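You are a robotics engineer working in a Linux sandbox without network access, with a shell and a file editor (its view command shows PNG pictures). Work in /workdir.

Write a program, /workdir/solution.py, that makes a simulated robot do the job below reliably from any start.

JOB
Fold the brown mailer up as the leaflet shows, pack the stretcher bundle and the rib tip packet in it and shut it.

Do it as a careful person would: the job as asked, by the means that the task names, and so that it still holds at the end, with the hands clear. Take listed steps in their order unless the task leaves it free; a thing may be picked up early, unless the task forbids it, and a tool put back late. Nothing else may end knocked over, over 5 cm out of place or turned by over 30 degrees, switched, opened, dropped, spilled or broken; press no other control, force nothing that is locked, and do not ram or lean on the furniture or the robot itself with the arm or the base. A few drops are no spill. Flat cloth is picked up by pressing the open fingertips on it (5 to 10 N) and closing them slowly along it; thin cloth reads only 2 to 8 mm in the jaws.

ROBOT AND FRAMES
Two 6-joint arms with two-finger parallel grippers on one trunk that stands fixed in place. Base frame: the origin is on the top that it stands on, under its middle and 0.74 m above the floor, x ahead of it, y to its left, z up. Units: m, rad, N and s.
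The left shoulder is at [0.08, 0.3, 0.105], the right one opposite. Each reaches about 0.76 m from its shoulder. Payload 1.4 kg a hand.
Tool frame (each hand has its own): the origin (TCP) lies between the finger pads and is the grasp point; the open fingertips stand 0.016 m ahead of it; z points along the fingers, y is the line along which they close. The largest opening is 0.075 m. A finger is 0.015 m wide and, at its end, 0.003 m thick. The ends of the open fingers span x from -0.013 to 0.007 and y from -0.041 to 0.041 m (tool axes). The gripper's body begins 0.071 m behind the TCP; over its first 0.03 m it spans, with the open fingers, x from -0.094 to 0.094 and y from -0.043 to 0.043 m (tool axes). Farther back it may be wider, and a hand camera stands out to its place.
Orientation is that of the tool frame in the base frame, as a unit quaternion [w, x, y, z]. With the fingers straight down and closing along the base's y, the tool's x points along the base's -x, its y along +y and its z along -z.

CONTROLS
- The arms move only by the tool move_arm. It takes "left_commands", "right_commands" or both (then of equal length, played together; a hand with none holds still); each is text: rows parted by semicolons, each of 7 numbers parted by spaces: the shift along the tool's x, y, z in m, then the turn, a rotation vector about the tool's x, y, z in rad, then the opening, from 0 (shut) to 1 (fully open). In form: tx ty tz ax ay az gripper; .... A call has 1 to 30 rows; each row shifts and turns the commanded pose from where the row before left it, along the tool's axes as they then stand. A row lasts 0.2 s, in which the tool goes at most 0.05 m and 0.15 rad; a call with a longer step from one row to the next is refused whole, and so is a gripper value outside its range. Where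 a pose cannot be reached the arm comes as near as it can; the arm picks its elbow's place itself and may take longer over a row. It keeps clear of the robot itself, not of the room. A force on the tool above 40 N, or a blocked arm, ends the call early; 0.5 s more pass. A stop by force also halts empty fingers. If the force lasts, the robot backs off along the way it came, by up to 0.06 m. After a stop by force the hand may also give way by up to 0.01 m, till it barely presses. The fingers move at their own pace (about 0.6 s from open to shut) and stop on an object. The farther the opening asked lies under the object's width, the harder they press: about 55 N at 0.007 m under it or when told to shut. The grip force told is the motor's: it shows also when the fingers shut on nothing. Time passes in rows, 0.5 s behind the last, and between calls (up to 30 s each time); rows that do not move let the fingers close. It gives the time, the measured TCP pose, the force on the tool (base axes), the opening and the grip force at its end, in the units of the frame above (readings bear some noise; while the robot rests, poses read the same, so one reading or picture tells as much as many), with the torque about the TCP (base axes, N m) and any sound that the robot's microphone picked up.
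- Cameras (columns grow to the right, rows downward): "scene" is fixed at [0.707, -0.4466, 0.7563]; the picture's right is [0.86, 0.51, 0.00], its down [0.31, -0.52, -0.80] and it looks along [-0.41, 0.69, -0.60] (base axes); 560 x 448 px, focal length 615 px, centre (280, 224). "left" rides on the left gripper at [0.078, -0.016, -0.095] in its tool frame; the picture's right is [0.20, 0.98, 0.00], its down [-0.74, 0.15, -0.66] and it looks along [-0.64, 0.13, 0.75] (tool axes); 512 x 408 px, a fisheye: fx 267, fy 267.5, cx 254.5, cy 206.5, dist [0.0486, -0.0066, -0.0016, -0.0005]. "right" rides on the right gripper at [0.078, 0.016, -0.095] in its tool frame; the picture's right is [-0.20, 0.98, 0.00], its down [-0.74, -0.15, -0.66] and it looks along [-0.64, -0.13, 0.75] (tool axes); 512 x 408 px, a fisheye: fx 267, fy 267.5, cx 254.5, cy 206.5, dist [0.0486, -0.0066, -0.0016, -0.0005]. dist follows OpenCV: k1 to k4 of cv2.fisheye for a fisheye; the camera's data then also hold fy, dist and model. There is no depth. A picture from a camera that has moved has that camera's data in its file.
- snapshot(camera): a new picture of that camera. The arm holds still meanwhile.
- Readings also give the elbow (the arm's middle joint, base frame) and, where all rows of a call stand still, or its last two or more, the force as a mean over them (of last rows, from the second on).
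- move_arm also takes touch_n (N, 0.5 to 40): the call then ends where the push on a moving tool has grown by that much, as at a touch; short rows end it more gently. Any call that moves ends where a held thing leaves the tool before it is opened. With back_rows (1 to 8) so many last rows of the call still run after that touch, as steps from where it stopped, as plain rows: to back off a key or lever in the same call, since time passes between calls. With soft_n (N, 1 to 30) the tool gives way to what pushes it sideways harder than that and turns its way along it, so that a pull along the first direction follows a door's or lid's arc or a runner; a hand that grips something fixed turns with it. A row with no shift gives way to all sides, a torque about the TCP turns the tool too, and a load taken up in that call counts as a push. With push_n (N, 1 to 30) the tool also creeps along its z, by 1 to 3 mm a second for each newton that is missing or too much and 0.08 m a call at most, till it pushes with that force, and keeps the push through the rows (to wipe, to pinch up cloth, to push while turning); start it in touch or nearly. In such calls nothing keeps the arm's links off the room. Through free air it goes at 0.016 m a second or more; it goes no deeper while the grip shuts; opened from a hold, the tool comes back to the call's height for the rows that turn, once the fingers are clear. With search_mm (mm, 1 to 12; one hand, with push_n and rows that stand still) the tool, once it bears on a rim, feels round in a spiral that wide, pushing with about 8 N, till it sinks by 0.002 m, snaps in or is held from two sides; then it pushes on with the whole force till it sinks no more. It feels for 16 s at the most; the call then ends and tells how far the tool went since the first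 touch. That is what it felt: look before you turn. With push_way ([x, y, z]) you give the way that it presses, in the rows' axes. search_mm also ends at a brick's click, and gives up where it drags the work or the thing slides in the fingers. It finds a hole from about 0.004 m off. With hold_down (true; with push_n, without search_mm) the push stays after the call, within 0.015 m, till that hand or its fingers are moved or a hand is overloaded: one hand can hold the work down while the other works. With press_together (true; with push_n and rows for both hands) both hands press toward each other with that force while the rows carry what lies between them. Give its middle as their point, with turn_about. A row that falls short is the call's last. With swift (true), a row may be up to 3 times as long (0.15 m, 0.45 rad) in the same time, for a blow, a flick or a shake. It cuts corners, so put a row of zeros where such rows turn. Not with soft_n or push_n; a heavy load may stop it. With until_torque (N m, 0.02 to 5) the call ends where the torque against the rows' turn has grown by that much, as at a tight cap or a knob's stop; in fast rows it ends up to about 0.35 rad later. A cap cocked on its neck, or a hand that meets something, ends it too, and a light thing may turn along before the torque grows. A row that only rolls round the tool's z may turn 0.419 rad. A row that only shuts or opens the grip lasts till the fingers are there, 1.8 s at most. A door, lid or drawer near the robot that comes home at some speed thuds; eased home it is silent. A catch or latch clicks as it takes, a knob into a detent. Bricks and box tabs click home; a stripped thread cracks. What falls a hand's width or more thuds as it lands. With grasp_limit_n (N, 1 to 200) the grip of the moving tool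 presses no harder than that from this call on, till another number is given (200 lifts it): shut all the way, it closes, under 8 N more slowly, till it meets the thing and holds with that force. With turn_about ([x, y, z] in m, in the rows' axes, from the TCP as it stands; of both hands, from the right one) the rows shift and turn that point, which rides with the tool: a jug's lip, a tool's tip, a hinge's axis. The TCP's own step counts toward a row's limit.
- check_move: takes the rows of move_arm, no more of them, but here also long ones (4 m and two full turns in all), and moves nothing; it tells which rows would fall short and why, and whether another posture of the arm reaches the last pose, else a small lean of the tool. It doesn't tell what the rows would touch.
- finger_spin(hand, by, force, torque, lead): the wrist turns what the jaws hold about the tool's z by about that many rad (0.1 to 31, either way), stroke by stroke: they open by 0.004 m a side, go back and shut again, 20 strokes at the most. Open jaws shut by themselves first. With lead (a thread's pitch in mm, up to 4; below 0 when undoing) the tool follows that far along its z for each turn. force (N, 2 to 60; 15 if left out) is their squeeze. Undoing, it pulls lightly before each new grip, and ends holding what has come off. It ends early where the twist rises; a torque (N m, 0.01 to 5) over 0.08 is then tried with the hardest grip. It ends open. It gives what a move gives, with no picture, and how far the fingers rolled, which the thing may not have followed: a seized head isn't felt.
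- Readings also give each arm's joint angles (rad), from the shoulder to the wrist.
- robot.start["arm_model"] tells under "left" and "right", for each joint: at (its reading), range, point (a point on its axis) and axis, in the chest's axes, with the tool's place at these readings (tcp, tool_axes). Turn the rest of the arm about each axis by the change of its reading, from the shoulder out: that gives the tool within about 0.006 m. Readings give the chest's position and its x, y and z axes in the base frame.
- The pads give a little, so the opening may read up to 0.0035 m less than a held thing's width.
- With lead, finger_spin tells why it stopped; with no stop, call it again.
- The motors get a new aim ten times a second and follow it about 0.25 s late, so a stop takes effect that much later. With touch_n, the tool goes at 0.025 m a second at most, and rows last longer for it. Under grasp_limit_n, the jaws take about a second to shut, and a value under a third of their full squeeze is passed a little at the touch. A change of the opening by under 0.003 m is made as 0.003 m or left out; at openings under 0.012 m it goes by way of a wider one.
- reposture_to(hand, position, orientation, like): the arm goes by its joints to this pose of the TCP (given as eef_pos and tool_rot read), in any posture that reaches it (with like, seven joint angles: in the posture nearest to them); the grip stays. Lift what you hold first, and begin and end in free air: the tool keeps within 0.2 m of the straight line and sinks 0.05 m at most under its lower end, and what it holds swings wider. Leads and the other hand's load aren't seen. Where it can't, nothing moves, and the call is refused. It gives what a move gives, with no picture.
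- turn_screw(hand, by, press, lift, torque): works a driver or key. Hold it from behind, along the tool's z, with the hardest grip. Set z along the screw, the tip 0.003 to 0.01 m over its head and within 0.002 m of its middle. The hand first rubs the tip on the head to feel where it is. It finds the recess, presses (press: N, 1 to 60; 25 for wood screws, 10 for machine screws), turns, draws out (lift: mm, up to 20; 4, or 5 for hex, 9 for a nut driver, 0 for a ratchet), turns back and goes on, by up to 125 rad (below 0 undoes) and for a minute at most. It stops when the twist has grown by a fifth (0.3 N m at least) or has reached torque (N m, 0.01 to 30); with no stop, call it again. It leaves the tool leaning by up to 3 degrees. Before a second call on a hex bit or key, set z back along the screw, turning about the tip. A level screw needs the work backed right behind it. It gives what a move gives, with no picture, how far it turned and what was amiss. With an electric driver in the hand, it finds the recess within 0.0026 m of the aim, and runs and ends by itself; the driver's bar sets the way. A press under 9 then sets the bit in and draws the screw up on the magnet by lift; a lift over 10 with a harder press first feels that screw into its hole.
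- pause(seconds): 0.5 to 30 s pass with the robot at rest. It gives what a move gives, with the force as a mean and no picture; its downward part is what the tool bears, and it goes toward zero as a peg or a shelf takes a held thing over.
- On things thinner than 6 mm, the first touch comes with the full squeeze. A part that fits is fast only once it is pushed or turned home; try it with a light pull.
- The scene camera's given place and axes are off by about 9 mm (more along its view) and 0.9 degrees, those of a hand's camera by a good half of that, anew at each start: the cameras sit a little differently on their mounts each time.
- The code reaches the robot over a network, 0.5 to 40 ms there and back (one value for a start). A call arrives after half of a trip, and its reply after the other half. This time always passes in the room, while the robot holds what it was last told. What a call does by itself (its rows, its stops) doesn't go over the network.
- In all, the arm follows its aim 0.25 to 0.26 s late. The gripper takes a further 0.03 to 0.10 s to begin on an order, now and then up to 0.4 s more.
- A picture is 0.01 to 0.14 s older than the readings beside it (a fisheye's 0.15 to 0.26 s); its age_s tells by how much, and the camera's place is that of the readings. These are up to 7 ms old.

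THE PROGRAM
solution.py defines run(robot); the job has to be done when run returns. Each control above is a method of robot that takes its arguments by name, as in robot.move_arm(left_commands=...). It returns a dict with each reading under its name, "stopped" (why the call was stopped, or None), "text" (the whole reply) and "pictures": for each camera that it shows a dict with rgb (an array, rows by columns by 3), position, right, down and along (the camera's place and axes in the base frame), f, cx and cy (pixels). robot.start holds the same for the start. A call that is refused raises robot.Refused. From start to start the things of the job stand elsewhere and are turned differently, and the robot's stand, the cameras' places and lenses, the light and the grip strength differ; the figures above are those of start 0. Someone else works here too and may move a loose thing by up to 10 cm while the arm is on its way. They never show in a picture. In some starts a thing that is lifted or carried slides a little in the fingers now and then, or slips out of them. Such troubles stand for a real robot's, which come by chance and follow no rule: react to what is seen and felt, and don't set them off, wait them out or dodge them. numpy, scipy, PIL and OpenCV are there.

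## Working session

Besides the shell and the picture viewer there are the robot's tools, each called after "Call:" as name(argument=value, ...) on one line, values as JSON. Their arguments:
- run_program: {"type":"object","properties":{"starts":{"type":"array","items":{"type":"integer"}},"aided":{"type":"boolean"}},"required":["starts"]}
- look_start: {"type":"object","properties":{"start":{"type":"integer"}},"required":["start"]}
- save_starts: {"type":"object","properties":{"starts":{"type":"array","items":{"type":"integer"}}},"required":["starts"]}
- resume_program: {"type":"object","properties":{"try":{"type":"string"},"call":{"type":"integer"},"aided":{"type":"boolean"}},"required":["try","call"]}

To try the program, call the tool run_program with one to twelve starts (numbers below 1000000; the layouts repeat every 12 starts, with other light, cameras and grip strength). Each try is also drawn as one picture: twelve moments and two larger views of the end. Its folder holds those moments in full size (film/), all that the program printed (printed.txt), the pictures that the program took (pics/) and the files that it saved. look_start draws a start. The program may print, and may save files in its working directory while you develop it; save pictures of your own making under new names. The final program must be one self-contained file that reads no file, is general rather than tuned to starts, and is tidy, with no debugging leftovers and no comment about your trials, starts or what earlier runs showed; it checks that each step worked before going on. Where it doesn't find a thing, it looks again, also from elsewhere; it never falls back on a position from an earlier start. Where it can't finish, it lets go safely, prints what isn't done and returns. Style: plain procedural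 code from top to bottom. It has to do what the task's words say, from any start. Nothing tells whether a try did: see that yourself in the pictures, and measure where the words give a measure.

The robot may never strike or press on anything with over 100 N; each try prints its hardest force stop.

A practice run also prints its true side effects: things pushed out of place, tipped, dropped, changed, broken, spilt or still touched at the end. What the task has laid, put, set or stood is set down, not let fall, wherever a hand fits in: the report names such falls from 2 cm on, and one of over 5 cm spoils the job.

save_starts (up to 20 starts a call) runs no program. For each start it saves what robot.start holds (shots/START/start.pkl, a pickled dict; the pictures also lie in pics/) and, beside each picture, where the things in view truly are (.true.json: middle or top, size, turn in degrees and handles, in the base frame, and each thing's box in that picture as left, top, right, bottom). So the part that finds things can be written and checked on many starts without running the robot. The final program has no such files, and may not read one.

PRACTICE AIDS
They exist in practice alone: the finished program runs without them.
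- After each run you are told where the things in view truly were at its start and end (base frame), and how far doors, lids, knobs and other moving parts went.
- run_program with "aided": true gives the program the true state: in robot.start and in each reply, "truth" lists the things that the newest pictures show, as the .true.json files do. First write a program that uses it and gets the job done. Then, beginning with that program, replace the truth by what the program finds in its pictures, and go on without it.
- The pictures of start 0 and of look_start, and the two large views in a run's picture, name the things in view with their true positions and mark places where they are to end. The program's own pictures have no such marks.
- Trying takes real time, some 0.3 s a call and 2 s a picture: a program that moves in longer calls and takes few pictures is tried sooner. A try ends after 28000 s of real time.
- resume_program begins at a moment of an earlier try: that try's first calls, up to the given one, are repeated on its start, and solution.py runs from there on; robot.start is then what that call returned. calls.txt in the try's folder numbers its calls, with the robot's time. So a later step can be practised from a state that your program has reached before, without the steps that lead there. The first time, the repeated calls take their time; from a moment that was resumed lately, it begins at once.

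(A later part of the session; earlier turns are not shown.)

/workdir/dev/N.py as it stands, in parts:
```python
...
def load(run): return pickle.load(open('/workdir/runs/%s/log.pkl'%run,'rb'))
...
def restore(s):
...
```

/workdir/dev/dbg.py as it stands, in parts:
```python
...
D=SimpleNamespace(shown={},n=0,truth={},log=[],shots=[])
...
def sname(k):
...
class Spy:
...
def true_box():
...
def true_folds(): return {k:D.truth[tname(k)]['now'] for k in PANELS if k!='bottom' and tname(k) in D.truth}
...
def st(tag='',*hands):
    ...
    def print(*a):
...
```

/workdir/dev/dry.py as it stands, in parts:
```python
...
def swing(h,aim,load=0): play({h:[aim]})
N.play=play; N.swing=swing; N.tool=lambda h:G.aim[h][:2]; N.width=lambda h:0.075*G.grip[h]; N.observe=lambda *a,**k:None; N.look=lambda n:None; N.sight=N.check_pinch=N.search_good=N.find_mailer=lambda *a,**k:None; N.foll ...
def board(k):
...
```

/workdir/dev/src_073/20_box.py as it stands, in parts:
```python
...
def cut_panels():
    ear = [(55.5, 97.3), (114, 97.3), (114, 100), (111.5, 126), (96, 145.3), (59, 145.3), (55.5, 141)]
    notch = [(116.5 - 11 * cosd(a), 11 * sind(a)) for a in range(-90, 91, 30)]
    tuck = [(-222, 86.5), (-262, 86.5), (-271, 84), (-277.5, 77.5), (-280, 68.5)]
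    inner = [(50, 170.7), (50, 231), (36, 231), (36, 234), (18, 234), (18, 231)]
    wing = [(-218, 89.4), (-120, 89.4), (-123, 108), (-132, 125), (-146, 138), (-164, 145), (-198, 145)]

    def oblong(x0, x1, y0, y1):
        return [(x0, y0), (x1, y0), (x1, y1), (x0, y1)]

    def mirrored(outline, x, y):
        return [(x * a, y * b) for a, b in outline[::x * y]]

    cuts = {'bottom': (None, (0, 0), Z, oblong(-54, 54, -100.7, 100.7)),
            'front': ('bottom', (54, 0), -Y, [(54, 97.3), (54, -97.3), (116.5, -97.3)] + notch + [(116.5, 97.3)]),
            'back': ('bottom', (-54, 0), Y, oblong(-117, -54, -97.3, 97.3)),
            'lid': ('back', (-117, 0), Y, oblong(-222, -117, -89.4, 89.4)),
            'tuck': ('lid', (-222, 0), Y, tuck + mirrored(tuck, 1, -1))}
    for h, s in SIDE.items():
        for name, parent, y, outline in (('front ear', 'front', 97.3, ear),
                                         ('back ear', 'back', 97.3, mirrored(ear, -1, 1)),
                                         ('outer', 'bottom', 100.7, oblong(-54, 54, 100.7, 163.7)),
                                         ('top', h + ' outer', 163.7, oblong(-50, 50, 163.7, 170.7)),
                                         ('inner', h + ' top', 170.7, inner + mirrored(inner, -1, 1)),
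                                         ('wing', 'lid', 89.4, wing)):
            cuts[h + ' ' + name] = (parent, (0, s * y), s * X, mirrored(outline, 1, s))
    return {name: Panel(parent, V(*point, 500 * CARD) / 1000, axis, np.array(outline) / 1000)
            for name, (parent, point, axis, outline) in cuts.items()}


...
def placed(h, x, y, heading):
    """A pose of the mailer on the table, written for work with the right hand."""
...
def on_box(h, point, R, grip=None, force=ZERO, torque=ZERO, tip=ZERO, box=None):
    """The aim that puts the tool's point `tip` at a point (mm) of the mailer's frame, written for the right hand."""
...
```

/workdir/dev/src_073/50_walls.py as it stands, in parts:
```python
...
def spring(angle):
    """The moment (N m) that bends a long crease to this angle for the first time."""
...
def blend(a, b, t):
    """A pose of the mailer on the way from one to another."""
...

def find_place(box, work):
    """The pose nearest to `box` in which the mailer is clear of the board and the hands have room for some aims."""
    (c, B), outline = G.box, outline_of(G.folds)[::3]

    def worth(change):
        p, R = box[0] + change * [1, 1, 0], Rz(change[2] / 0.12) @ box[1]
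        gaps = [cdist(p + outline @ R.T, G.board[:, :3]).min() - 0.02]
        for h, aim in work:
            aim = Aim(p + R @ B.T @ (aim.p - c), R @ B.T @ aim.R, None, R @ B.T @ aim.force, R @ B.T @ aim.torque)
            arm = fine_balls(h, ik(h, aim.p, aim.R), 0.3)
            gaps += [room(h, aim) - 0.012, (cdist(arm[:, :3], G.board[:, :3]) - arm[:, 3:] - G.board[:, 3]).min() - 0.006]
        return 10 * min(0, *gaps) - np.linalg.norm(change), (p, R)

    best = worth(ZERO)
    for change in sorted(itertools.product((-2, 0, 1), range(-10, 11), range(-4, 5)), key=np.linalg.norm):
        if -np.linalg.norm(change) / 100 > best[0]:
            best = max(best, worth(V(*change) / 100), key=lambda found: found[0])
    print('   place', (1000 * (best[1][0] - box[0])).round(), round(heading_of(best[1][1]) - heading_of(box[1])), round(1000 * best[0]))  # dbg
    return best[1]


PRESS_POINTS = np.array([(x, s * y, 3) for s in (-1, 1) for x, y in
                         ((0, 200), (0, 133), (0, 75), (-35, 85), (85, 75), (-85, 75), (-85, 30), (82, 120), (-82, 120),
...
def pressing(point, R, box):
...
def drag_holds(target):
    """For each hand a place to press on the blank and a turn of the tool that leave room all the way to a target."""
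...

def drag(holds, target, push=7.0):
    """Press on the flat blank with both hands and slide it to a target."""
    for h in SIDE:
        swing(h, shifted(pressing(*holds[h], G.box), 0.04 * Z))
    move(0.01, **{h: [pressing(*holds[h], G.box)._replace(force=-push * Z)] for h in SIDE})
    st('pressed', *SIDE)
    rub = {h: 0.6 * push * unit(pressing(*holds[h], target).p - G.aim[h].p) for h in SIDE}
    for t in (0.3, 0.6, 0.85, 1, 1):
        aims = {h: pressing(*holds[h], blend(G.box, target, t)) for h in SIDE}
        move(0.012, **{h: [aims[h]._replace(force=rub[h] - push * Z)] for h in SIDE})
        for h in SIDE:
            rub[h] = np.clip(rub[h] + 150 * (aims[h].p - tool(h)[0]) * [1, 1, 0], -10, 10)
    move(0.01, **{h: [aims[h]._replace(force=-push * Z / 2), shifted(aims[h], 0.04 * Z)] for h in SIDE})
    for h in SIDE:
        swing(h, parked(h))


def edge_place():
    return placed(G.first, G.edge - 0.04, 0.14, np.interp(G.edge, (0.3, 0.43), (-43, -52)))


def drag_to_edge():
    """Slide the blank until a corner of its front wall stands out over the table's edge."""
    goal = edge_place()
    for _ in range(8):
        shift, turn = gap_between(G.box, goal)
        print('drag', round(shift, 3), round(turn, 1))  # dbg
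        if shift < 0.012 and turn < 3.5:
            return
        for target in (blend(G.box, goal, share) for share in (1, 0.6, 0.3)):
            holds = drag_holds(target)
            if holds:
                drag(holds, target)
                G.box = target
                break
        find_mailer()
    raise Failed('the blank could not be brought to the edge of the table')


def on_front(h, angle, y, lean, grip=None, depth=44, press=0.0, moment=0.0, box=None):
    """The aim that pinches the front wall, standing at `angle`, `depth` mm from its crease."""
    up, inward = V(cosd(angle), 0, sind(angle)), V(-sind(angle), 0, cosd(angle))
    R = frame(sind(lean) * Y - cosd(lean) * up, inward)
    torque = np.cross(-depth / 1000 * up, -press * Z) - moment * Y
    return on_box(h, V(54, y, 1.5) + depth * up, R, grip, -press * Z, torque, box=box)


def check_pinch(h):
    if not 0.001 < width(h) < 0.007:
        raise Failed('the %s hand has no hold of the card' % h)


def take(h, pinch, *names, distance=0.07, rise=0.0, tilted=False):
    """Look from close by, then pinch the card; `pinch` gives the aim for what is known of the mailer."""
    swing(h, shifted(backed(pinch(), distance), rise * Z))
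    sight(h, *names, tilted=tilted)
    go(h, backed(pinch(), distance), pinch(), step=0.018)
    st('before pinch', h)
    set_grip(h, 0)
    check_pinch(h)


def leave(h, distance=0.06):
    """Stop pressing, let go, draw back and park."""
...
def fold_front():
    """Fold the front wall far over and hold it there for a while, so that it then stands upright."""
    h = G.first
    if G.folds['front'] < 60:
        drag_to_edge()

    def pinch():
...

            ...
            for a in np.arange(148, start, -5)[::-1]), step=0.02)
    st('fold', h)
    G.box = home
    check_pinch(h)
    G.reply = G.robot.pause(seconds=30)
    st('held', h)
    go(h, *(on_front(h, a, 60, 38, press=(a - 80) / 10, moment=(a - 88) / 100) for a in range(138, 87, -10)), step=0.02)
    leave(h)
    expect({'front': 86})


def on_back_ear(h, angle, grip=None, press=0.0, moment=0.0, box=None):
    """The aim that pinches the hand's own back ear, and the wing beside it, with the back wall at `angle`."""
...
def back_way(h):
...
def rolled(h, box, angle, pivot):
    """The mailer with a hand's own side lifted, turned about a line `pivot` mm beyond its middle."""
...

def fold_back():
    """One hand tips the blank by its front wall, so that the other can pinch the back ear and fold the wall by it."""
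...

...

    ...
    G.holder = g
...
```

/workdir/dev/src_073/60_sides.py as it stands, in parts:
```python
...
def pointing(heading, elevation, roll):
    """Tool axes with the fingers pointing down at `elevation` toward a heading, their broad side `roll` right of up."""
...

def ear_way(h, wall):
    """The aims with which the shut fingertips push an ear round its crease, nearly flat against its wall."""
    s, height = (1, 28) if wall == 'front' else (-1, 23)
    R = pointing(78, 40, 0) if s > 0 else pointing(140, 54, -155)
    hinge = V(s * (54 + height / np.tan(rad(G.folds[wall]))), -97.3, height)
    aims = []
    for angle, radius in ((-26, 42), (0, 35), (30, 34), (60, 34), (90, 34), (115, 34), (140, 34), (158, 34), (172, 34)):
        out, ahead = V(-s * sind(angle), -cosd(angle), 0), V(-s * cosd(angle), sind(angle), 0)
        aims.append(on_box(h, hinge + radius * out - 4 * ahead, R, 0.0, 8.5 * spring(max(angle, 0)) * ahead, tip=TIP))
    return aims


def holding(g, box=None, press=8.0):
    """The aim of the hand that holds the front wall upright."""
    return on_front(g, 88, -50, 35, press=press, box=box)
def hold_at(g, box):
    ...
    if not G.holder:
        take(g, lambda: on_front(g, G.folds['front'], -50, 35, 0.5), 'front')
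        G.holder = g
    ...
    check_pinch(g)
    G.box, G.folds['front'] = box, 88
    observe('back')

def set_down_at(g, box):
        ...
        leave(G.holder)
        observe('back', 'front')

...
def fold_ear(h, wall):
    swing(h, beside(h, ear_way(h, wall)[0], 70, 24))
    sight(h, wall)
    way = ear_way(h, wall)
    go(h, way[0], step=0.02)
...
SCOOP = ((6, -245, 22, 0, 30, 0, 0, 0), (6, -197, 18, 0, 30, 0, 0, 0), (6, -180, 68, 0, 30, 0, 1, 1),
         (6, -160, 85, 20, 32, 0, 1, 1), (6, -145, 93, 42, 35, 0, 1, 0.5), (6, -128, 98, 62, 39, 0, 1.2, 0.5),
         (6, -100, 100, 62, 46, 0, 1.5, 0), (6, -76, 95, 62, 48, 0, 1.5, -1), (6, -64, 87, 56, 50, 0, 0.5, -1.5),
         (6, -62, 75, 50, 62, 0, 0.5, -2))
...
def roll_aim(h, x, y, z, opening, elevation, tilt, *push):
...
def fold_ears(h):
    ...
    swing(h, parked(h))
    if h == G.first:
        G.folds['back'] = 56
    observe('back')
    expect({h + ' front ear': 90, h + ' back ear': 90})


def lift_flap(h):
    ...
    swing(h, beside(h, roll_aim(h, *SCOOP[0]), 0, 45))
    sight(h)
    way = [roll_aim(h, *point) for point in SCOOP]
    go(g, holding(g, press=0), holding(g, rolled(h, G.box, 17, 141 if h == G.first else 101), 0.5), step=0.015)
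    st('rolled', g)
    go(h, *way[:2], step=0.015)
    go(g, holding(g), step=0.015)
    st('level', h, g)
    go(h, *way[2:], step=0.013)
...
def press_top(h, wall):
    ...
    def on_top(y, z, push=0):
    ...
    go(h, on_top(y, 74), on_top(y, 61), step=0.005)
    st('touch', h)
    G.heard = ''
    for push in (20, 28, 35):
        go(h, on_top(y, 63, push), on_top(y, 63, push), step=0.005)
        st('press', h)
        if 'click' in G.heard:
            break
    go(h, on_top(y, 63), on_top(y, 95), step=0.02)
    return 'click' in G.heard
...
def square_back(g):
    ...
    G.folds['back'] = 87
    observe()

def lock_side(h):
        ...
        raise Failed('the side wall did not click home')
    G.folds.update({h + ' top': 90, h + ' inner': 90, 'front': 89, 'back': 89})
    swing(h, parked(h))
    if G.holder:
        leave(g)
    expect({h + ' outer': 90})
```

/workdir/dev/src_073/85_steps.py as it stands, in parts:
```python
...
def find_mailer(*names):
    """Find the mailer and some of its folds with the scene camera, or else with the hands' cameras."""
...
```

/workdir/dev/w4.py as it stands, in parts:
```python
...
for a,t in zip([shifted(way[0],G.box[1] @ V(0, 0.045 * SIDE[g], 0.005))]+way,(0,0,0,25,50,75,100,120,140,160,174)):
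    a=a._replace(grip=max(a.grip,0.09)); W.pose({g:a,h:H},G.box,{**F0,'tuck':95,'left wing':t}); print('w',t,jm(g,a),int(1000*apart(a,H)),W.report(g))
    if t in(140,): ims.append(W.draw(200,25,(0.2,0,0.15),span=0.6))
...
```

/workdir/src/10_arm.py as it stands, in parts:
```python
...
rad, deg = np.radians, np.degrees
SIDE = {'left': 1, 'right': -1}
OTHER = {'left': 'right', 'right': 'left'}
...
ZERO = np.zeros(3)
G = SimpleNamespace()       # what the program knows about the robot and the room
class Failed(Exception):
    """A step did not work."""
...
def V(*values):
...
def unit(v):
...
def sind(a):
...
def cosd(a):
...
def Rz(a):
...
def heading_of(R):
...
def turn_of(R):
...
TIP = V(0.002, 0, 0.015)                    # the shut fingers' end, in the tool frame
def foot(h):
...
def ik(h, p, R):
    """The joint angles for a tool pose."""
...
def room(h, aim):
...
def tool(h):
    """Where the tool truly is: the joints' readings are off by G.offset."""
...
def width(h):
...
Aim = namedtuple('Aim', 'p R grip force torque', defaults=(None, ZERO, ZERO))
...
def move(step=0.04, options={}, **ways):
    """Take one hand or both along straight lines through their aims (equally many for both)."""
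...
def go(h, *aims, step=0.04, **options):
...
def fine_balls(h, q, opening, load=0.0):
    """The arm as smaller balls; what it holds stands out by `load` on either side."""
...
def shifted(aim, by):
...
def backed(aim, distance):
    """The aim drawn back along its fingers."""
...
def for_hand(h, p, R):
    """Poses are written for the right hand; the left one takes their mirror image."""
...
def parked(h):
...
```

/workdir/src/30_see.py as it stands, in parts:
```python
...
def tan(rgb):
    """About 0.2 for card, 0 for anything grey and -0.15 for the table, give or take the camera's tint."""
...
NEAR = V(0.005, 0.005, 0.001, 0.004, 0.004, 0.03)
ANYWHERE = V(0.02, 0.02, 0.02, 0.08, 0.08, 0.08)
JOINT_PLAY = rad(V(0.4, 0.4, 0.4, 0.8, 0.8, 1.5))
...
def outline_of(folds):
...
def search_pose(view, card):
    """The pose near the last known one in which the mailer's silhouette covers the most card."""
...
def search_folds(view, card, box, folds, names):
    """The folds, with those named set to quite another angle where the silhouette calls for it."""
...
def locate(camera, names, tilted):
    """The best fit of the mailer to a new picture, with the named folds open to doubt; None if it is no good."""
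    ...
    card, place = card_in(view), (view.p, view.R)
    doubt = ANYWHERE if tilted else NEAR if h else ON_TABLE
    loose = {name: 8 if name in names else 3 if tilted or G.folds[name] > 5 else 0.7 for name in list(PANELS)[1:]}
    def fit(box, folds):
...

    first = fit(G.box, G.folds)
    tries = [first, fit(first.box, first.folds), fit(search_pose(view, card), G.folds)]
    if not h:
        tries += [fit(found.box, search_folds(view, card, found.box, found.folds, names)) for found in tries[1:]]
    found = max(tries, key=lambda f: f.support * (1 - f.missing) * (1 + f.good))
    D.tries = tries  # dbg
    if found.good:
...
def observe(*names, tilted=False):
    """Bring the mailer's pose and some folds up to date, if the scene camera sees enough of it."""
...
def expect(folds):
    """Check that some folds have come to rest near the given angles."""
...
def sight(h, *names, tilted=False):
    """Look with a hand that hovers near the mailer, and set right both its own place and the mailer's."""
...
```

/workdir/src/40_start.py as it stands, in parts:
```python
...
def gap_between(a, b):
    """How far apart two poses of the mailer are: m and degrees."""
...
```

View /workdir/pics/m.png

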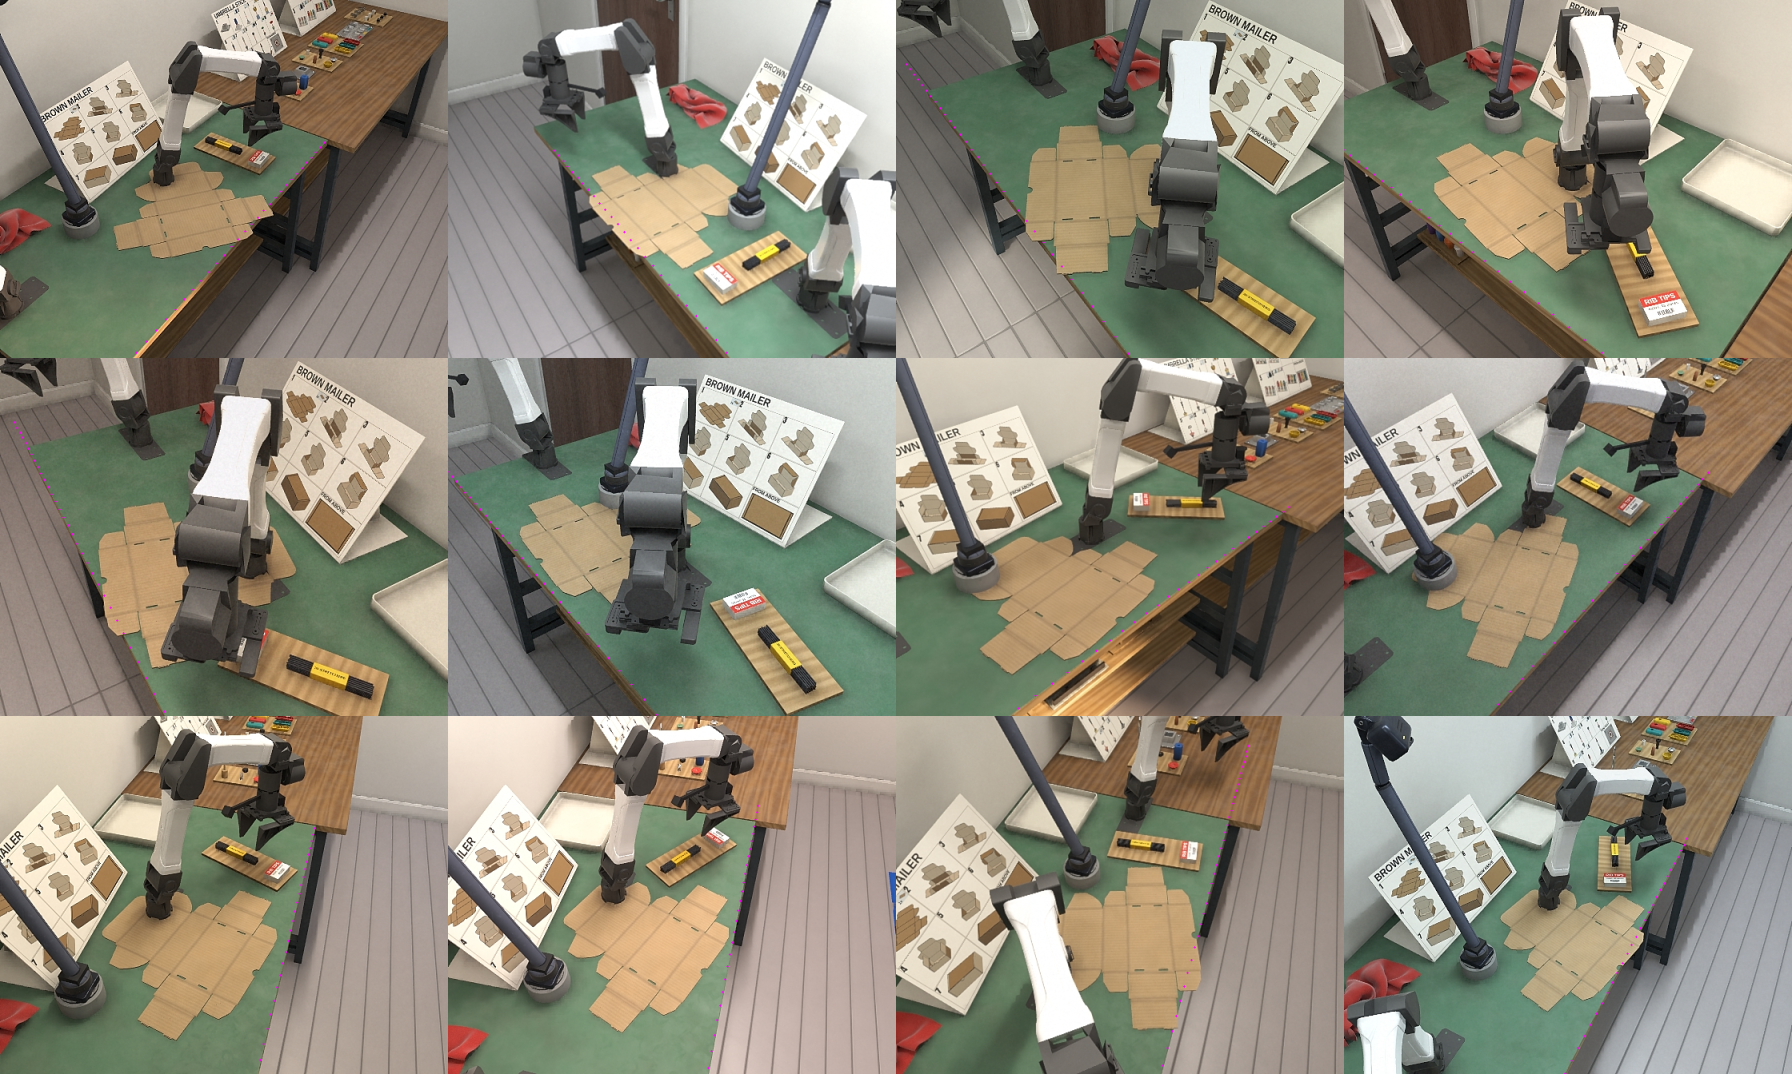

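```bash
cd /workdir; python3 - <<'E'
def sub(path, old, new):
    s=open(path).read(); assert s.count(old)==1,(path,old,s.count(old)); open(path,'w').write(s.replace(old,new))
S='src/30_see.py'
sub(S,"ANYWHERE = V(","HELD = V(0.004, 0.004, 0.003, 0.015, 0.015, 0.025)\nANYWHERE = V(")
sub(S,"doubt = ANYWHERE if tilted else","doubt = HELD if tilted else")
sub(S,'''    first = fit(G.box, G.folds)
    tries = [first, fit(first.box, first.folds), fit(search_pose(view, card), G.folds)]
    if not h:
        tries += [fit(found.box, search_folds(view, card, found.box, found.folds, names)) for found in tries[1:]]
    found = max(tries, key=lambda f: f.support * (1 - f.missing) * (1 + f.good))
''','''    tries = [fit(G.box, G.folds)]
    if not tilted:
        tries += [fit(tries[0].box, tries[0].folds), fit(search_pose(view, card), G.folds)]
    if not h:
        tries += [fit(found.box, search_folds(view, card, found.box, found.folds, names)) for found in tries[1:]]
    found = max(tries, key=lambda f: f.support * (1 - f.missing) * (1 + f.good) * (1 + 0.1 * (f is tries[0])))
''')
E
cd dev; cat > z2.py <<'E'
"""re-run locate on the saved shots with the new conventions; prints the bad ones"""
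from N import *
import N,sys
def patch(s):
    F=G.folds; T=true_folds()
    for k in SIDE:
        if T.get('front',0)>60 and F[k+' front ear']==0: F[k+' front ear']=-14
        if F[k+' inner']==90: F[k+' top'],F[k+' inner']=83,97
    if F['front']>40: F['front']=88
    if s['obs'][2]:
        h=G.first; g=OTHER[h]
        if s['name']=='scene':
            R=G.box[1]; flat=(G.box[0]+R@for_hand(h,.141*Y,R)[0],None); B=Rz(rad(heading_of(R))); flat=(flat[0]-B@for_hand(h,.141*Y,R)[0],B)
            G.box=rolled(h,flat,22,141); G.box=(G.box[0]+(tool(g)[0]-G.aim[g].p)*[1,1,0],G.box[1])
        else: G.box=D.last
        F.update({g+' outer':12,g+' top':6,g+' inner':5,g+' back ear':4,'back':0})
only=sys.argv[1]
for run in sys.argv[2:]:
  for s in load(run)['shots']:
    if not s.get('obs'): continue
    if only=='tilted' and not s['obs'][2]: continue
    if only=='flat' and s['obs'][2]: continue
    v=restore(s); patch(s); N.look=lambda n:v; T=true_box(); F=true_folds(); b=G.box
    if abs(F.get('lid',0))>10 or abs(F.get('tuck',0))>10 and F.get('left wing',0)<50 or T[0][0]>.5: 
        D.last=b; continue
    names=s['obs'][1]
    f=locate(s['name'],names,s['obs'][2]); D.last=G.box
    e=1000*(G.box[0]-T[0]); ye=deg(turn_of(G.box[1]@T[1].T)); fe={sname(n):round(G.folds[n]-F[n]) for n in names if n in F and abs(G.folds[n]-F[n])>5}
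    if only=='tilted' or not f or np.linalg.norm(e)>(8 if s['name']!='scene' else 5) or abs(ye[2])>3 or fe:
        print(run[-2:],s['n'],s['name'][0],s['tag'][4:],'prior',(1000*(b[0]-T[0])).round().astype(int),'->',(e.round().astype(int),ye.round(1)) if f else 'NO',fe,'%d/%d'%(f.support,f.traced) if f else '',[g is f for g in D.tries].index(True) if f else '')
E
python3 z2.py tilted 073_start{24,26,27,29,30,31,32,33,34,35} | sed 's/array//g'
```

```text
24 89 s back wall prior [ 5 -1 -1] -> (([ 6,  2, -1]), ([0.3, 0.2, 2.7])) {} 367/395 0
24 92 r back wall prior [ 6  2 -1] -> (([ 0,  1, -2]), ([ 0.2, -0.1,  1.7])) {} 289/342 0
26 126 s back wall prior [ 3 -2  0] -> (([ 1,  1, -1]), ([ 0.4, -0.4,  2.1])) {} 203/273 0
26 129 r back wall prior [ 1  1 -1] -> (([ 1,  2, -1]), ([ 0.9, -0.1,  1.7])) {} 258/304 0
27 118 s back wall prior [ 3 -4  2] -> (([2, 1, 0]), ([-0.1, -0.2,  1.2])) {} 267/302 0
27 121 r back wall prior [ 2  1 -1] -> (([ 0,  0, -1]), ([0.4, 0.1, 2.5])) {} 330/413 0
29 128 s back wall prior [ 5 -6  2] -> (([0, 1, 0]), ([-0.2, -0.5,  0.9])) {} 180/235 0
29 131 r back wall prior [-1  1 -1] -> (([ 0,  1, -1]), ([ 0.3, -0.2, -0.1])) {} 272/350 0
30 93 s back wall prior [ 2 -1 -2] -> (([ 1, -1, -2]), ([ 0.4,  0.5, -0.9])) {} 356/396 0
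30 96 r back wall prior [ 1 -1 -2] -> (([ 0, -1, -2]), ([ 0.5,  0.3, -1.6])) {} 225/246 0
31 101 s back wall prior [ 3 -2  1] -> (([2, 1, 2]), ([ 0.4, -0.8,  1. ])) {} 303/366 0
31 104 r back wall prior [2 1 2] -> (([3, 2, 1]), ([ 0.9, -1. ,  1.6])) {} 376/454 0
31 120 s back wall prior [ 7 -7  3] -> (([3, 1, 5]), ([ 0.2, -1.1,  1.3])) {} 283/353 0
31 123 r back wall prior [3 1 5] -> (([ 1, -2,  4]), ([ 0.8, -1.3,  1.4])) {} 439/516 0
32 115 s back wall prior [4 2 0] -> (([2, 3, 0]), ([ 0.3, -0.3,  2.2])) {} 287/334 0
32 118 r back wall prior [2 3 0] -> (([1, 4, 0]), ([0.3, 0. , 2.1])) {} 204/242 0
33 106 s back wall prior [ 2 -3  1] -> (([1, 2, 2]), ([ 0.4, -0.1,  1.8])) {} 269/329 0
33 109 r back wall prior [1 2 1] -> (([1, 3, 1]), ([ 0.5, -0. ,  2. ])) {} 349/425 0
34 104 s back wall prior [ 3  2 -2] -> (([ 1,  1, -1]), ([-1.1, -0.2, -0.3])) {} 186/228 0
34 107 l back wall prior [ 1  1 -1] -> (([-1,  1,  0]), ([-0.5, -0.2,  1. ])) {} 141/200 0
34 129 s back wall prior [ 2 -6 -3] -> (([ 1, -1, -1]), ([-0.9,  0.4, -0.1])) {} 179/207 0
34 132 l back wall prior [ 2 -1 -1] -> (([ 0, -2, -1]), ([-1.2,  0.4, -0. ])) {} 123/173 0
35 94 s back wall prior [  6 -11   4] -> (([ 4, -5,  6]), ([-0.8, -0.1,  0.9])) {} 269/314 0
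35 97 r back wall prior [ 4 -5  6] -> (([ 4, -5,  5]), ([-1. ,  0.1,  1.6])) {} 398/537 0
35 121 s back wall prior [3 1 3] -> (([2, 0, 3]), ([-0.7, -0.2,  0.8])) {} 277/322 0
35 124 r back wall prior [2 0 3] -> NO {}  
```

```bash
cd /workdir/dev; (python3 z2.py flat 073_start{24,26,27,28,29} > /tmp/a.txt &  python3 z2.py flat 073_start{30,32,33,35,25} > /tmp/b.txt; wait); cat /tmp/a.txt /tmp/b.txt | sed 's/array//g; s/  */ /g; s/[()]//g' | cut -c1-130 | head -70
```

```text
24 71 s front wall prior [6 4 0] -> [5, 4, 0], [0. , 0. , 1.8] {} 325/377 0
24 83 s front wall prior [ 7 -6 0] -> [5, 2, 0], [0. , 0. , 2.4] {} 401/444 0
24 85 l back wall prior [5 1 0] -> [7, 0, 0], [0., 0., 1.] {'fw': 5} 164/210 0
24 107 s back wall prior [ 3 -5 0] -> [5, 2, 0], [0., 0., 2.] {} 381/438 0
24 113 s right ears prior [-3 -2 0] -> [6, 2, 0], [0. , 0. , 1.9] {} 326/384 0
24 125 s right ears prior [0 1 0] -> [6, 0, 0], [0., 0., 2.] {} 369/409 0
24 126 s right ears prior [7 0 0] -> [6, 0, 0], [0., 0., 2.] {} 365/409 0
24 128 s right flap prior [-6 -1 0] -> [6, 1, 0], [0. , 0. , 2.7] {} 361/402 0
24 137 s right flap prior [ 6 -6 0] -> [6, 3, 0], [0. , 0. , 2.8] {} 347/391 0
24 139 s right side wall prior [ 5 -1 0] -> [9, 2, 0], [0. , 0. , 2.4] {} 292/352 0
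24 144 s right side wall prior [9 2 0] -> [10, 2, 0], [0. , 0. , 2.6] {} 365/431 0
24 146 l right side wall prior [10 2 0] -> [8, 0, 0], [0. , 0. , 2.5] {} 94/110 0
24 150 s right side wall prior [ 8 2 -2] -> [ 8, 3, -2], [ 0.5, -0.3, 2.2] {} 354/412 0
24 152 r right side wall prior [ 8 2 -2] -> [ 5, 7, -2], [ 0.5, -0.3, 1.3] {} 195/239 0
24 169 s right side wall prior [9 5 0] -> [10, 2, 0], [0., 0., 2.] {} 249/379 0
24 175 s left ears prior [ 0 -4 0] -> [11, 1, 0], [-0.2, -0.6, 3.1] {} 308/347 0
24 177 l left ears prior [11 1 0] -> [ 9, -3, 0], [0., 0., 1.] {} 202/240 0
24 187 s left ears prior [11 5 0] -> [12, 0, 0], [0. , 0. , 2.8] {} 305/346 0
24 188 s left ears prior [11 0 0] -> [12, 0, 0], [0. , 0. , 2.8] {} 306/345 0
24 190 s left flap prior [-5 2 0] -> [11, 1, 0], [0. , 0. , 2.9] {} 307/343 0
24 192 l left flap prior [11 1 0] -> [ 8, -2, 0], [0. , 0. , 2.2] {} 138/192 0
24 199 s left flap prior [1 5 0] -> [11, 0, 0], [0. , 0. , 2.2] {} 264/336 0
24 201 s left side wall prior [-6 4 0] -> [11, 0, 0], [0. , 0. , 2.8] {} 272/339 0
24 203 l left side wall prior [11 0 0] -> [ 9, -1, 0], [0. , 0. , 1.2] {} 139/166 0
24 229 s left side wall prior [ 8 -2 0] -> [12, 0, 0], [0. , 0. , 2.1] {'Low': 7} 313/352 0
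24 231 r left side wall prior [12 0 0] -> [7, 5, 0], [0. , 0. , 2.3] {} 259/335 0
24 235 s left side wall prior [0 0 0] -> [12, 2, 0], [-0.1, -1.1, 1.7] {} 261/286 0
24 237 l left side wall prior [12 2 0] -> [9, 0, 0], [-0.1, -0.6, 2.3] {} 138/184 0
24 262 s left side wall prior [6 0 0] -> [12, 0, 0], [0. , 0. , 1.4] {'Low': 7} 295/347 0
24 264 r left side wall prior [12 1 0] -> [9, 5, 0], [0., 0., 2.] {} 216/256 0
24 268 s left side wall prior [2 2 0] -> [12, 1, 0], [0. , 0. , 1.8] {} 254/287 0
24 270 l left side wall prior [12 0 0] -> [10, 0, 0], [0. , 0. , 2.4] {} 139/179 0
26 81 s front wall prior [16 -8 0] -> [2, 6, 0], [0. , 0. , 2.1] {} 254/322 0
26 93 s front wall prior [ 6 -1 0] -> [1, 6, 0], [0. , 0. , 2.4] {} 264/327 0
26 105 s front wall prior [3 3 0] -> [1, 2, 0], [0. , 0. , 2.3] {'fw': -28} 232/298 0
26 108 s front wall prior [1 2 0] -> [1, 2, 0], [0. , 0. , 2.3] {'fw': -28} 230/298 0
26 120 s front wall prior [ 1 -5 0] -> [1, 2, 0], [0. , 0. , 1.9] {'fw': -16} 295/353 0
26 122 l back wall prior [13 3 0] -> [5, 1, 0], [0. , 0. , 3.1] {} 163/211 0
27 173 s right side wall prior [4 2 0] -> [4, 3, 0], [0. , 0. , 1.2] {} 291/356 0
27 207 s right side wall prior [5 2 0] -> [7, 6, 0], [0. , 0. , 0.6] {'Row': -5} 317/358 0
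27 213 s right side wall prior [ 3 0 -2] -> [ 5, 2, -2], [ 1. , -0.5, 0.6] {} 220/269 0
27 215 r right side wall prior [ 4 2 -2] -> [ 5, 7, -2], [ 1. , -0.5, 1.1] {} 184/224 0
27 232 s right side wall prior [9 6 0] -> [1, 0, 0], [0. , 0. , 0.8] {'Row': 28} 290/330 0
28 99 s front wall prior [2 0 0] -> [-1, 0, 0], [0. , 0. , 0.9] {'fw': -24} 157/191 1
29 213 s right side wall prior [-1 3 0] -> [-1, 0, 0], [0. , 0. , 0.3] {'Row': 10} 349/431 0
29 232 s left ears prior [-1 -2 0] -> [ 0, -2, 0], [0. , 0. , 0.9] {'Lfe': 19} 316/365 0
30 124 r right ears prior [-13 6 0] -> [-9, -2, 0], [ 0. , 0. , -0.2] {} 43/66 0
30 143 s right side wall prior [-8 4 0] -> [1, 0, 0], [ 0. , 0. , -0.6] {'bw': -6} 241/276 0
30 148 s right side wall prior [1 0 0] -> [1, 1, 0], [ 0. , 0. , -0.4] {'bw': -7} 293/351 0
30 187 l left ears prior [-13 1 0] -> [-8, 2, 0], [ 0., 0., -1.] {} 62/87 0
30 197 s left ears prior [0 4 0] -> [-1, -1, 0], [0., 0., 0.] {'Lbe': 6} 255/331 3
30 220 s left ears prior [4 3 0] -> [ 0, -1, 0], [0. , 0. , 0.1] {'Lfe': -6, 'Lbe': 7} 253/333 0
32 141 r right ears prior [3 4 0] -> [3, 8, 0], [0. , 0. , 2.8] {} 255/353 0
32 165 s right side wall prior [-2 -2 0] -> [6, 2, 0], [0. , 0. , 2.2] {} 325/419 0
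32 170 s right side wall prior [8 2 0] -> [8, 2, 0], [0. , 0. , 2.2] {} 359/475 0
32 176 s right side wall prior [ 6 -3 0] -> [6, 1, 0], [0. , 0. , 2.5] {} 342/444 0
32 178 r right side wall prior [6 1 0] -> [7, 5, 0], [0. , 0. , 2.8] {} 200/251 0
32 196 s right side wall prior [9 6 0] -> [7, 0, 0], [0. , 0. , 1.9] {} 319/383 0
32 198 r left ears prior [7 0 0] -> [7, 4, 0], [0. , 0. , 1.8] {} 194/280 0
32 202 s left ears prior [ 5 -3 -2] -> [ 7, 1, -2], [-0.6, 0.2, 2.2] {} 141/180 0
32 204 l left ears prior [ 7 0 -2] -> [ 7, -4, -2], [-0.6, 0.2, 2.3] {} 205/255 0
32 214 s left ears prior [10 6 0] -> [9, 0, 0], [0. , 0. , 2.6] {} 145/176 0
32 215 s left ears prior [ 9 -1 0] -> [9, 0, 0], [0. , 0. , 2.6] {} 147/172 0
32 217 s left flap prior [2 5 0] -> [8, 0, 0], [0. , 0. , 2.2] {} 149/177 0
32 219 l left flap prior [ 9 -1 0] -> [ 7, -5, 0], [0. , 0. , 1.9] {} 144/191 0
32 226 s left flap prior [8 5 0] -> [10, -4, 0], [0. , 0. , 1.2] {} 134/180 0
32 228 s left side wall prior [2 4 0] -> [ 9, -3, 0], [0., 0., 1.] {} 155/192 0
32 258 s left side wall prior [ 8 -2 0] -> [9, 1, 0], [0. , 0. , 2.6] {'Low': 5} 253/320 3
32 260 r left side wall prior [9 1 0] -> [9, 6, 0], [0. , 0. , 2.4] {} 197/251 0
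32 264 s left side wall prior [5 5 0] -> [9, 0, 0], [0. , 0. , 1.3] {} 146/193 0
```

```bash
cd /workdir; cat > dev/sub.py <<'E'
def sub(path, old, new):
    path='/workdir/src/'+path; s=open(path).read(); assert s.count(old)==1,(path,old,s.count(old)); open(path,'w').write(s.replace(old,new))
def swap(path, start, end, new):
    path='/workdir/src/'+path; s=open(path).read(); a=s.index(start); b=s.index(end,a) if end else len(s); open(path,'w').write(s[:a]+new+s[b:])
E
cd dev; python3 - <<'E'
from sub import *
W='50_walls.py'
swap(W,'def find_place(','PRESS_POINTS','''def free_space(box, outline):
    """How much more room than it needs the mailer has beside the board and, where it stands up, the robot."""
    points = box[0] + outline @ box[1].T
    posts = cdist(points[:, :2], [(0, 0), foot('left')[:2], foot('right')[:2]])
    return min(cdist(points, G.board[:, :3]).min() - 0.02, np.min(posts[points[:, 2] > 0.03], initial=1) - 0.058)


def find_place(box, work, folds=({},), ahead=(-2, 0, 1), turns=range(-4, 5)):
    """The pose nearest to `box` in which the mailer has room for some folds, and the hands for some aims."""
    (c, B), outline = G.box, np.vstack([outline_of({**G.folds, **more})[::3] for more in folds])

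    def worth(change):
        p, R = box[0] + change * [1, 1, 0], Rz(change[2] / 0.12) @ box[1]
        gaps = [free_space((p, R), outline)]
        for h, aim in work:
            aim = Aim(p + R @ B.T @ (aim.p - c), R @ B.T @ aim.R, None, R @ B.T @ aim.force, R @ B.T @ aim.torque)
            arm = fine_balls(h, ik(h, aim.p, aim.R), 0.3)
            gaps += [room(h, aim) - 0.012, (cdist(arm[:, :3], G.board[:, :3]) - arm[:, 3:] - G.board[:, 3]).min() - 0.006]
        return 10 * min(0, *gaps) - np.linalg.norm(change), (p, R)

    best = worth(ZERO)
    for change in sorted(itertools.product(ahead, range(-10, 11), turns), key=np.linalg.norm):
        if -np.linalg.norm(change) / 100 > best[0]:
            best = max(best, worth(V(*change) / 100), key=lambda found: found[0])
    print('   place', (1000 * (best[1][0] - box[0])).round(), round(heading_of(best[1][1]) - heading_of(box[1])), round(1000 * best[0]))  # dbg
    return best[1]


''')
swap(W,'def drag(holds','def on_front(','''def drag(holds, target, push=7.0):
    """Press on the flat blank with both hands and slide it to a target."""
    for h in SIDE:
        swing(h, shifted(pressing(*holds[h], G.box), 0.04 * Z))
    aims = {h: pressing(*holds[h], G.box) for h in SIDE}
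    move(0.01, **{h: [shifted(aims[h], -0.003 * Z), aims[h]._replace(force=-push * Z)] for h in SIDE})
    st('pressed', *SIDE)
    holds = {h: (point + G.box[1].T @ (tool(h)[0] - aims[h].p) * [1, 1, 0], R) for h, (point, R) in holds.items()}
    rub = {h: 0.6 * push * unit(pressing(*holds[h], target).p - tool(h)[0]) for h in SIDE}
    for t in (0.3, 0.6, 0.85, 1, 1):
        aims = {h: pressing(*holds[h], blend(G.box, target, t)) for h in SIDE}
        move(0.012, **{h: [aims[h]._replace(force=rub[h] - push * Z)] for h in SIDE})
        for h in SIDE:
            rub[h] = np.clip(rub[h] + 150 * (aims[h].p - tool(h)[0]) * [1, 1, 0], -10, 10)
    move(0.01, **{h: [aims[h]._replace(force=-push * Z / 2), shifted(aims[h], 0.04 * Z)] for h in SIDE})
    G.box = target
    for h in SIDE:
        swing(h, parked(h))


def drag_toward(goal):
    """Slide the blank as far toward a goal as the hands' reach and the board allow."""
    outline = outline_of(G.folds)[::3]
    needed = min(0, free_space(G.box, outline)) - 0.006
    for shift, turn in ((1, 1), (1, 0.6), (0.6, 0.6), (0.6, 0.3), (0.3, 0.3), (0.6, 0), (0.3, 0), (0, 0.3)):
        target = blend(G.box, goal, shift)[0], blend(G.box, goal, turn)[1]
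        if all(free_space(blend(G.box, target, t), outline) > needed for t in np.linspace(0.1, 1, 10)):
            holds = drag_holds(target)
            if holds:
                return drag(holds, target)
    raise Failed('the hands find no way to slide the blank')


def edge_place():
    box = placed(G.first, G.edge - 0.04, 0.14, np.interp(G.edge, (0.3, 0.43), (-43, -52)))
    return find_place(box, [], ahead=[0], turns=[0])


def drag_to_edge():
    """Slide the blank until a corner of its front wall stands out over the table's edge."""
    goal = edge_place()
    for tries in range(8):
        shift, turn = gap_between(G.box, goal)
        print('drag', round(shift, 3), round(turn, 1))  # dbg
        if shift < 0.012 and turn < 3.5 + tries / 3:
            return
        drag_toward(goal)
        find_mailer()
    raise Failed('the blank could not be brought to the edge of the table')


''')
swap(W,'def check_pinch(','def take(','''def check_pinch(h):
    p, R = tool(h)
    shift, turn = gap_between((p, R), G.aim[h])
    if not 0.001 < width(h) < 0.007:
        raise Failed('the %s hand has no hold of the card' % h)
    if shift > 0.035 or turn > 12:
        raise Failed('the %s hand is held back' % h)


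''')
sub(W,'''    leave(h)
    expect({'front': 86})
''','''    G.folds.update({'front': 88, 'left front ear': -14, 'right front ear': -14})
    leave(h)
    observe()
''')
sub(W,'''    st('fold', h)
    G.box = home
    check_pinch(h)
''','''    st('fold', h)
    G.box, G.folds['front'] = home, 60
    check_pinch(h)
''')
swap(W,'def fold_back(',None,'''def back_places(h):
    """Where the blank is tipped, and where its back wall is folded; on the way the lid rises past the robot."""
    rising = [{'back': angle} for angle in (10, 20, 35, 55)]
    pinch = on_back_ear(h, 0, box=rolled(h, G.box, 22, 141))
    return (find_place(placed(h, 0.315, 0.135, 12), [(h, pinch), (h, backed(pinch, 0.05))], rising[:2]),
            find_place(placed(h, min(0.29, G.edge - 0.025), 0.125, 8), [(h, aim) for aim in back_way(h)[1::6]], rising[1:]))


def fold_back():
    """One hand tips the blank by its front wall, so that the other can pinch the back ear and fold the wall by it."""
    h, g = G.first, OTHER[G.first]

    def handle(box, press=0.0):
        return on_front(g, 88, 0, 25, press=press, box=box)

    take(g, lambda: handle(G.box)._replace(grip=0.5))
    G.holder = g
    raised, home = back_places(h)
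    go(g, *(handle(rolled(h, blend(G.box, raised, t), 25 * t, 141)) for t in np.linspace(0.2, 1, 5)), step=0.015)
    st('raised', g)
    check_pinch(g)
    p, R = rolled(h, raised, 22, 141)
    G.box = p + (tool(g)[0] - G.aim[g].p) * [1, 1, 0], R
    G.folds.update({g + ' outer': 12, g + ' top': 6, g + ' inner': 5})
    observe(tilted=True)
    take(h, lambda: on_back_ear(h, G.folds['back'], 0.5), distance=0.05, tilted=True)
    way = [(t, G.folds['back'] * (1 - t) + 55 * t, blend(G.box, home, t)) for t in np.linspace(0.2, 1, 5)]
    move(0.015, **{h: [on_back_ear(h, a, None, 2 * t, spring(a), box) for t, a, box in way],
                   g: [handle(box, 3 * t ** 3) for t, a, box in way]})
    st('down', h, g)
    G.box = home
    G.folds.update({'back': 55, g + ' outer': 0, g + ' top': 0, g + ' inner': 0})
    go(h, on_back_ear(h, 55, None, 6, spring(55)))
    check_pinch(h)
    leave(g)
    go(h, *back_way(h), step=0.02)
    st('fold', h)
    check_pinch(h)
    go(h, *(on_back_ear(h, a, press=(a - 80) / 10, moment=(a - 85) / 100) for a in range(145, 84, -10)), step=0.02)
    G.folds['back'] = 74
    leave(h)
    observe()
''')
S='60_sides.py'
swap(S,'def ear_way(','def holding(','''def ear_way(h, wall):
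    """The aims with which the shut fingertips push an ear round its crease, nearly flat against its wall."""
    s, height, radius = (1, 28, 34) if wall == 'front' else (-1, np.interp(G.folds['back'], (75, 88), (23, 27)), 31.5)
    R = pointing(78, 40, 0) if s > 0 else pointing(136, 54, -155)
    hinge = V(s * (54 + height / np.tan(rad(G.folds[wall]))), -97.3, height)
    aims = []
    for angle in (-30 if s > 0 else -26, 0, 30, 60, 90, 115, 140, 158, 172):
        out, ahead = V(-s * sind(angle), -cosd(angle), 0), V(-s * cosd(angle), sind(angle), 0)
        point = hinge + (radius + 8 * (angle < 0)) * out - 4 * ahead
        aims.append(on_box(h, point, R, 0.0, 290 / radius * spring(max(angle, 0)) * ahead, tip=TIP))
    return aims


''')
sub(S,"take(g, lambda: on_front(g, G.folds['front'], -50, 35, 0.5), 'front')","take(g, lambda: holding(g, press=0)._replace(grip=0.5))")
sub(S,"    G.box, G.folds['front'] = box, 88\n    observe('back')","    G.box = box\n    observe()")
sub(S,"observe('back', 'front')","observe()")
sub(S,"    sight(h, wall)\n","    sight(h)\n")
sub(S,'''    if h == G.first:
        G.folds['back'] = 56
    observe('back')
    expect({h + ' front ear': 90, h + ' back ear': 90})
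''','''    if h == G.first:
        G.folds['back'] = 56
    expect({h + ' front ear': 90, h + ' back ear': 90})
''')
sub(S,'''    sight(h)
    way = [roll_aim(h, *point) for point in SCOOP]
    go(g, holding(g, press=0), holding(g, rolled(h, G.box, 17, 141 if h == G.first else 101), 0.5), step=0.015)
    st('rolled', g)
    go(h, *way[:2], step=0.015)
    go(g, holding(g), step=0.015)
''','''    level = G.box
    sight(h)
    way = [roll_aim(h, *point) for point in SCOOP]
    go(g, holding(g, level, 0), holding(g, rolled(h, level, 17, 141 if h == G.first else 101), 0.5), step=0.015)
    st('rolled', g)
    go(h, *way[:2], step=0.015)
    go(g, holding(g, level), step=0.015)
''')
sub(S,"    st('touch', h)\n    G.heard = ''\n","    st('touch', h)\n")
sub(S,'''    for push in (20, 28, 35):
        go(h, on_top(y, 63, push), on_top(y, 63, push), step=0.005)
        st('press', h)
        if 'click' in G.heard:
            break
''','''    for push in (18, 25, 31):
        if 'click' not in G.heard:
            go(h, on_top(y, 63, push), on_top(y, 63, push), step=0.005)
            st('press', h)
''')
sub(S,'''    G.folds.update({h + ' top': 90, h + ' inner': 90, 'front': 89, 'back': 89})
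    swing(h, parked(h))
    if G.holder:
        leave(g)
    expect({h + ' outer': 90})
''','''    G.folds.update({h + ' top': 83, h + ' inner': 97, 'back': 88})
    swing(h, parked(h))
    if G.holder:
        leave(g)
    observe()
''')
E
sed -i "s/N.print=lambda/N.print=lambda/" dry.py; python3 dry.py 12 0 1 2 3 4 5 6 7 8 9 10 11 2>&1 | cut -c1-260
```

```text
fail the lid the lid did not come down
layout 0 edge 0.39 
   the left side wall: room 12(l:swing) 
   places: ['back wall 10,0,-10:-22', 'left side wall 0,0,10:-22']
fail the lid the lid did not come down
layout 1 edge 0.295 
   the back wall: room 9(l:fold_back)
   the left side wall: room 10(r:leave)
   the right flap: room -5(r:lift_flap)
   the right side wall: room 11(r:lock_side)
   the tuck flap: room -12(r:leave)
   the right wing: room 8(r:swing) 
   places: ['front wall 0,-20,0:-21', 'back wall 10,-50,-14:-159', 'left ears 10,-50,-10:-90', 'left flap 10,-50,-10:-90', 'left side wall 10,-70,5:-71', 'right ears 10,-60,-5:-74', 'right flap 10,-60,-5:-74', 'right side wall 10,-60,-5:-74', 'right side wall 
fail the lid the lid did not come down
layout 2 edge 0.34 
   the rib tip packet: room 10(l:run_layout) 
   places: ['back wall 10,0,-10:-22', 'left side wall 0,0,10:-20']
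fail the lid the lid did not come down
layout 3 edge 0.35  
   places: ['back wall 10,0,-10:-22', 'left side wall 0,0,10:-20']
fail the lid the lid did not come down
layout 4 edge 0.373 
   the left side wall: room 12(l:swing) 
   places: ['back wall 10,0,-10:-22', 'left side wall 0,0,10:-22']
fail the lid the lid did not come down
layout 5 edge 0.308 
   the rib tip packet: room 3(l:run_layout) 
   places: ['back wall 10,-20,-19:-46', 'right flap 10,0,0:-12', 'right side wall 10,10,-5:-17', 'left side wall 0,0,5:-10']
fail the lid the lid did not come down
layout 6 edge 0.358 
   the left side wall: room 12(l:swing) 
   places: ['back wall 10,0,-10:-22', 'left side wall 0,0,10:-22']
fail the lid the lid did not come down
layout 7 edge 0.358 
   the left side wall: room 12(l:swing) 
   places: ['back wall 10,0,-10:-22', 'left side wall 0,0,10:-22']
fail the lid the lid did not come down
layout 8 edge 0.423 
   the left side wall: room 12(l:swing) 
   places: ['back wall 10,0,-10:-22', 'left side wall 0,0,10:-22']
fail the lid the lid did not come down
layout 9 edge 0.388 
   the left side wall: room 12(l:swing)
   the stretcher bundle: room -2(l:run_layout) 
   places: ['front wall 0,-50,0:-50', 'back wall 10,0,-10:-22', 'left side wall 0,0,10:-22']
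fail the lid the lid did not come down
layout 10 edge 0.345 
   the back wall: hand-board 3(l:fold_back) 
   places: ['back wall 10,-40,-10:-78', 'left ears 10,-40,-10:-46', 'left flap 10,-40,-10:-46', 'right ears 0,-40,-5:-41', 'right flap 0,-40,-5:-41', 'right side wall 0,-40,-5:-41', 'right side wall 0,0,-10:-20', 'rib tip packet 0,-10,0:-10', 'stretcher bundle
fail the lid the lid did not come down
layout 11 edge 0.338  
   places: ['back wall 10,0,-10:-22', 'left side wall 0,0,10:-20']
```

```bash
cd /workdir/dev; python3 - <<'E'
from sub import *
W='50_walls.py'
sub(W,"rising[1:]))","rising[2:]))")
sub(W,"return min(cdist(points, G.board[:, :3]).min() - 0.02, np.min(","return min(cdist(points, G.board[:, :3]).min() / 2 - 0.008, np.min(")
sub(W,"needed = min(0, free_space(G.box, outline)) - 0.006","needed = min(0, free_space(G.box, outline)) - 0.002")
E
sed -i 's/N.follow=lambda h,aims,\*a:N.go(h,\*aims);/N.follow=lambda h,aims,*a:N.go(h,*aims) or True;/' dry.py; python3 dry.py 12 0 1 5 9 10 2>&1 | cut -c1-900
```

```text
layout 0 edge 0.39 
   the left side wall: room 12(l:swing) 
   places: ['left side wall 0,0,10:-22']
layout 1 edge 0.295 
   the left side wall: room 10(r:leave)
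   the right flap: room -14(r:lift_flap)
   the right side wall: room 10(r:swing)
   the tuck flap: room 9(r:leave)
   the right wing:  box-board -4
   the left wing:  box-board -4 
   places: ['front wall 0,-20,0:-20', 'back wall 10,-20,-10:-30', 'left ears 10,-40,-10:-62', 'left flap 10,-50,-10:-55', 'left side wall 10,-70,5:-71', 'right ears 0,-60,-5:-61', 'right flap 0,-60,-5:-61', 'right side wall 0,-60,-5:-61', 'right side wall 0,0,-5:-29', 'rib tip packet 0,-30,0:-30', 'stretcher bundle 0,-30,0:-30', 'tuck flap 10,-20,-10:-55', 'right wing 0,0,0:-66', 'left wing 10,-30,-10:-37']
layout 5 edge 0.308 
   the rib tip packet: room 3(l:run_layout) 
   places: ['back wall 10,0,0:-10', 'right flap 10,0,0:-12', 'right side wall 10,10,-5:-17', 'left side wall 0,0,5:-10']
layout 9 edge 0.388 
   the left side wall: room 12(l:swing)
   the stretcher bundle: room -2(l:run_layout) 
   places: ['front wall 0,-40,0:-40', 'left side wall 0,0,10:-22']
layout 10 edge 0.345 
   the back wall: hand-board 3(l:fold_back)
   the left ears: room -5(l:fold_ear) 
   places: ['back wall 10,-40,5:-57', 'left ears 10,-20,-14:-41', 'left flap 10,-20,-14:-41', 'right ears 0,-30,-10:-36', 'right flap 0,-30,-10:-36', 'right side wall 0,-30,-10:-36', 'right side wall 0,-10,-5:-14', 'rib tip packet 0,-10,0:-10', 'stretcher bundle 0,-10,0:-10', 'tuck flap 0,-10,0:-10', 'right wing 0,-10,0:-10', 'left wing 0,-10,0:-13']
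```

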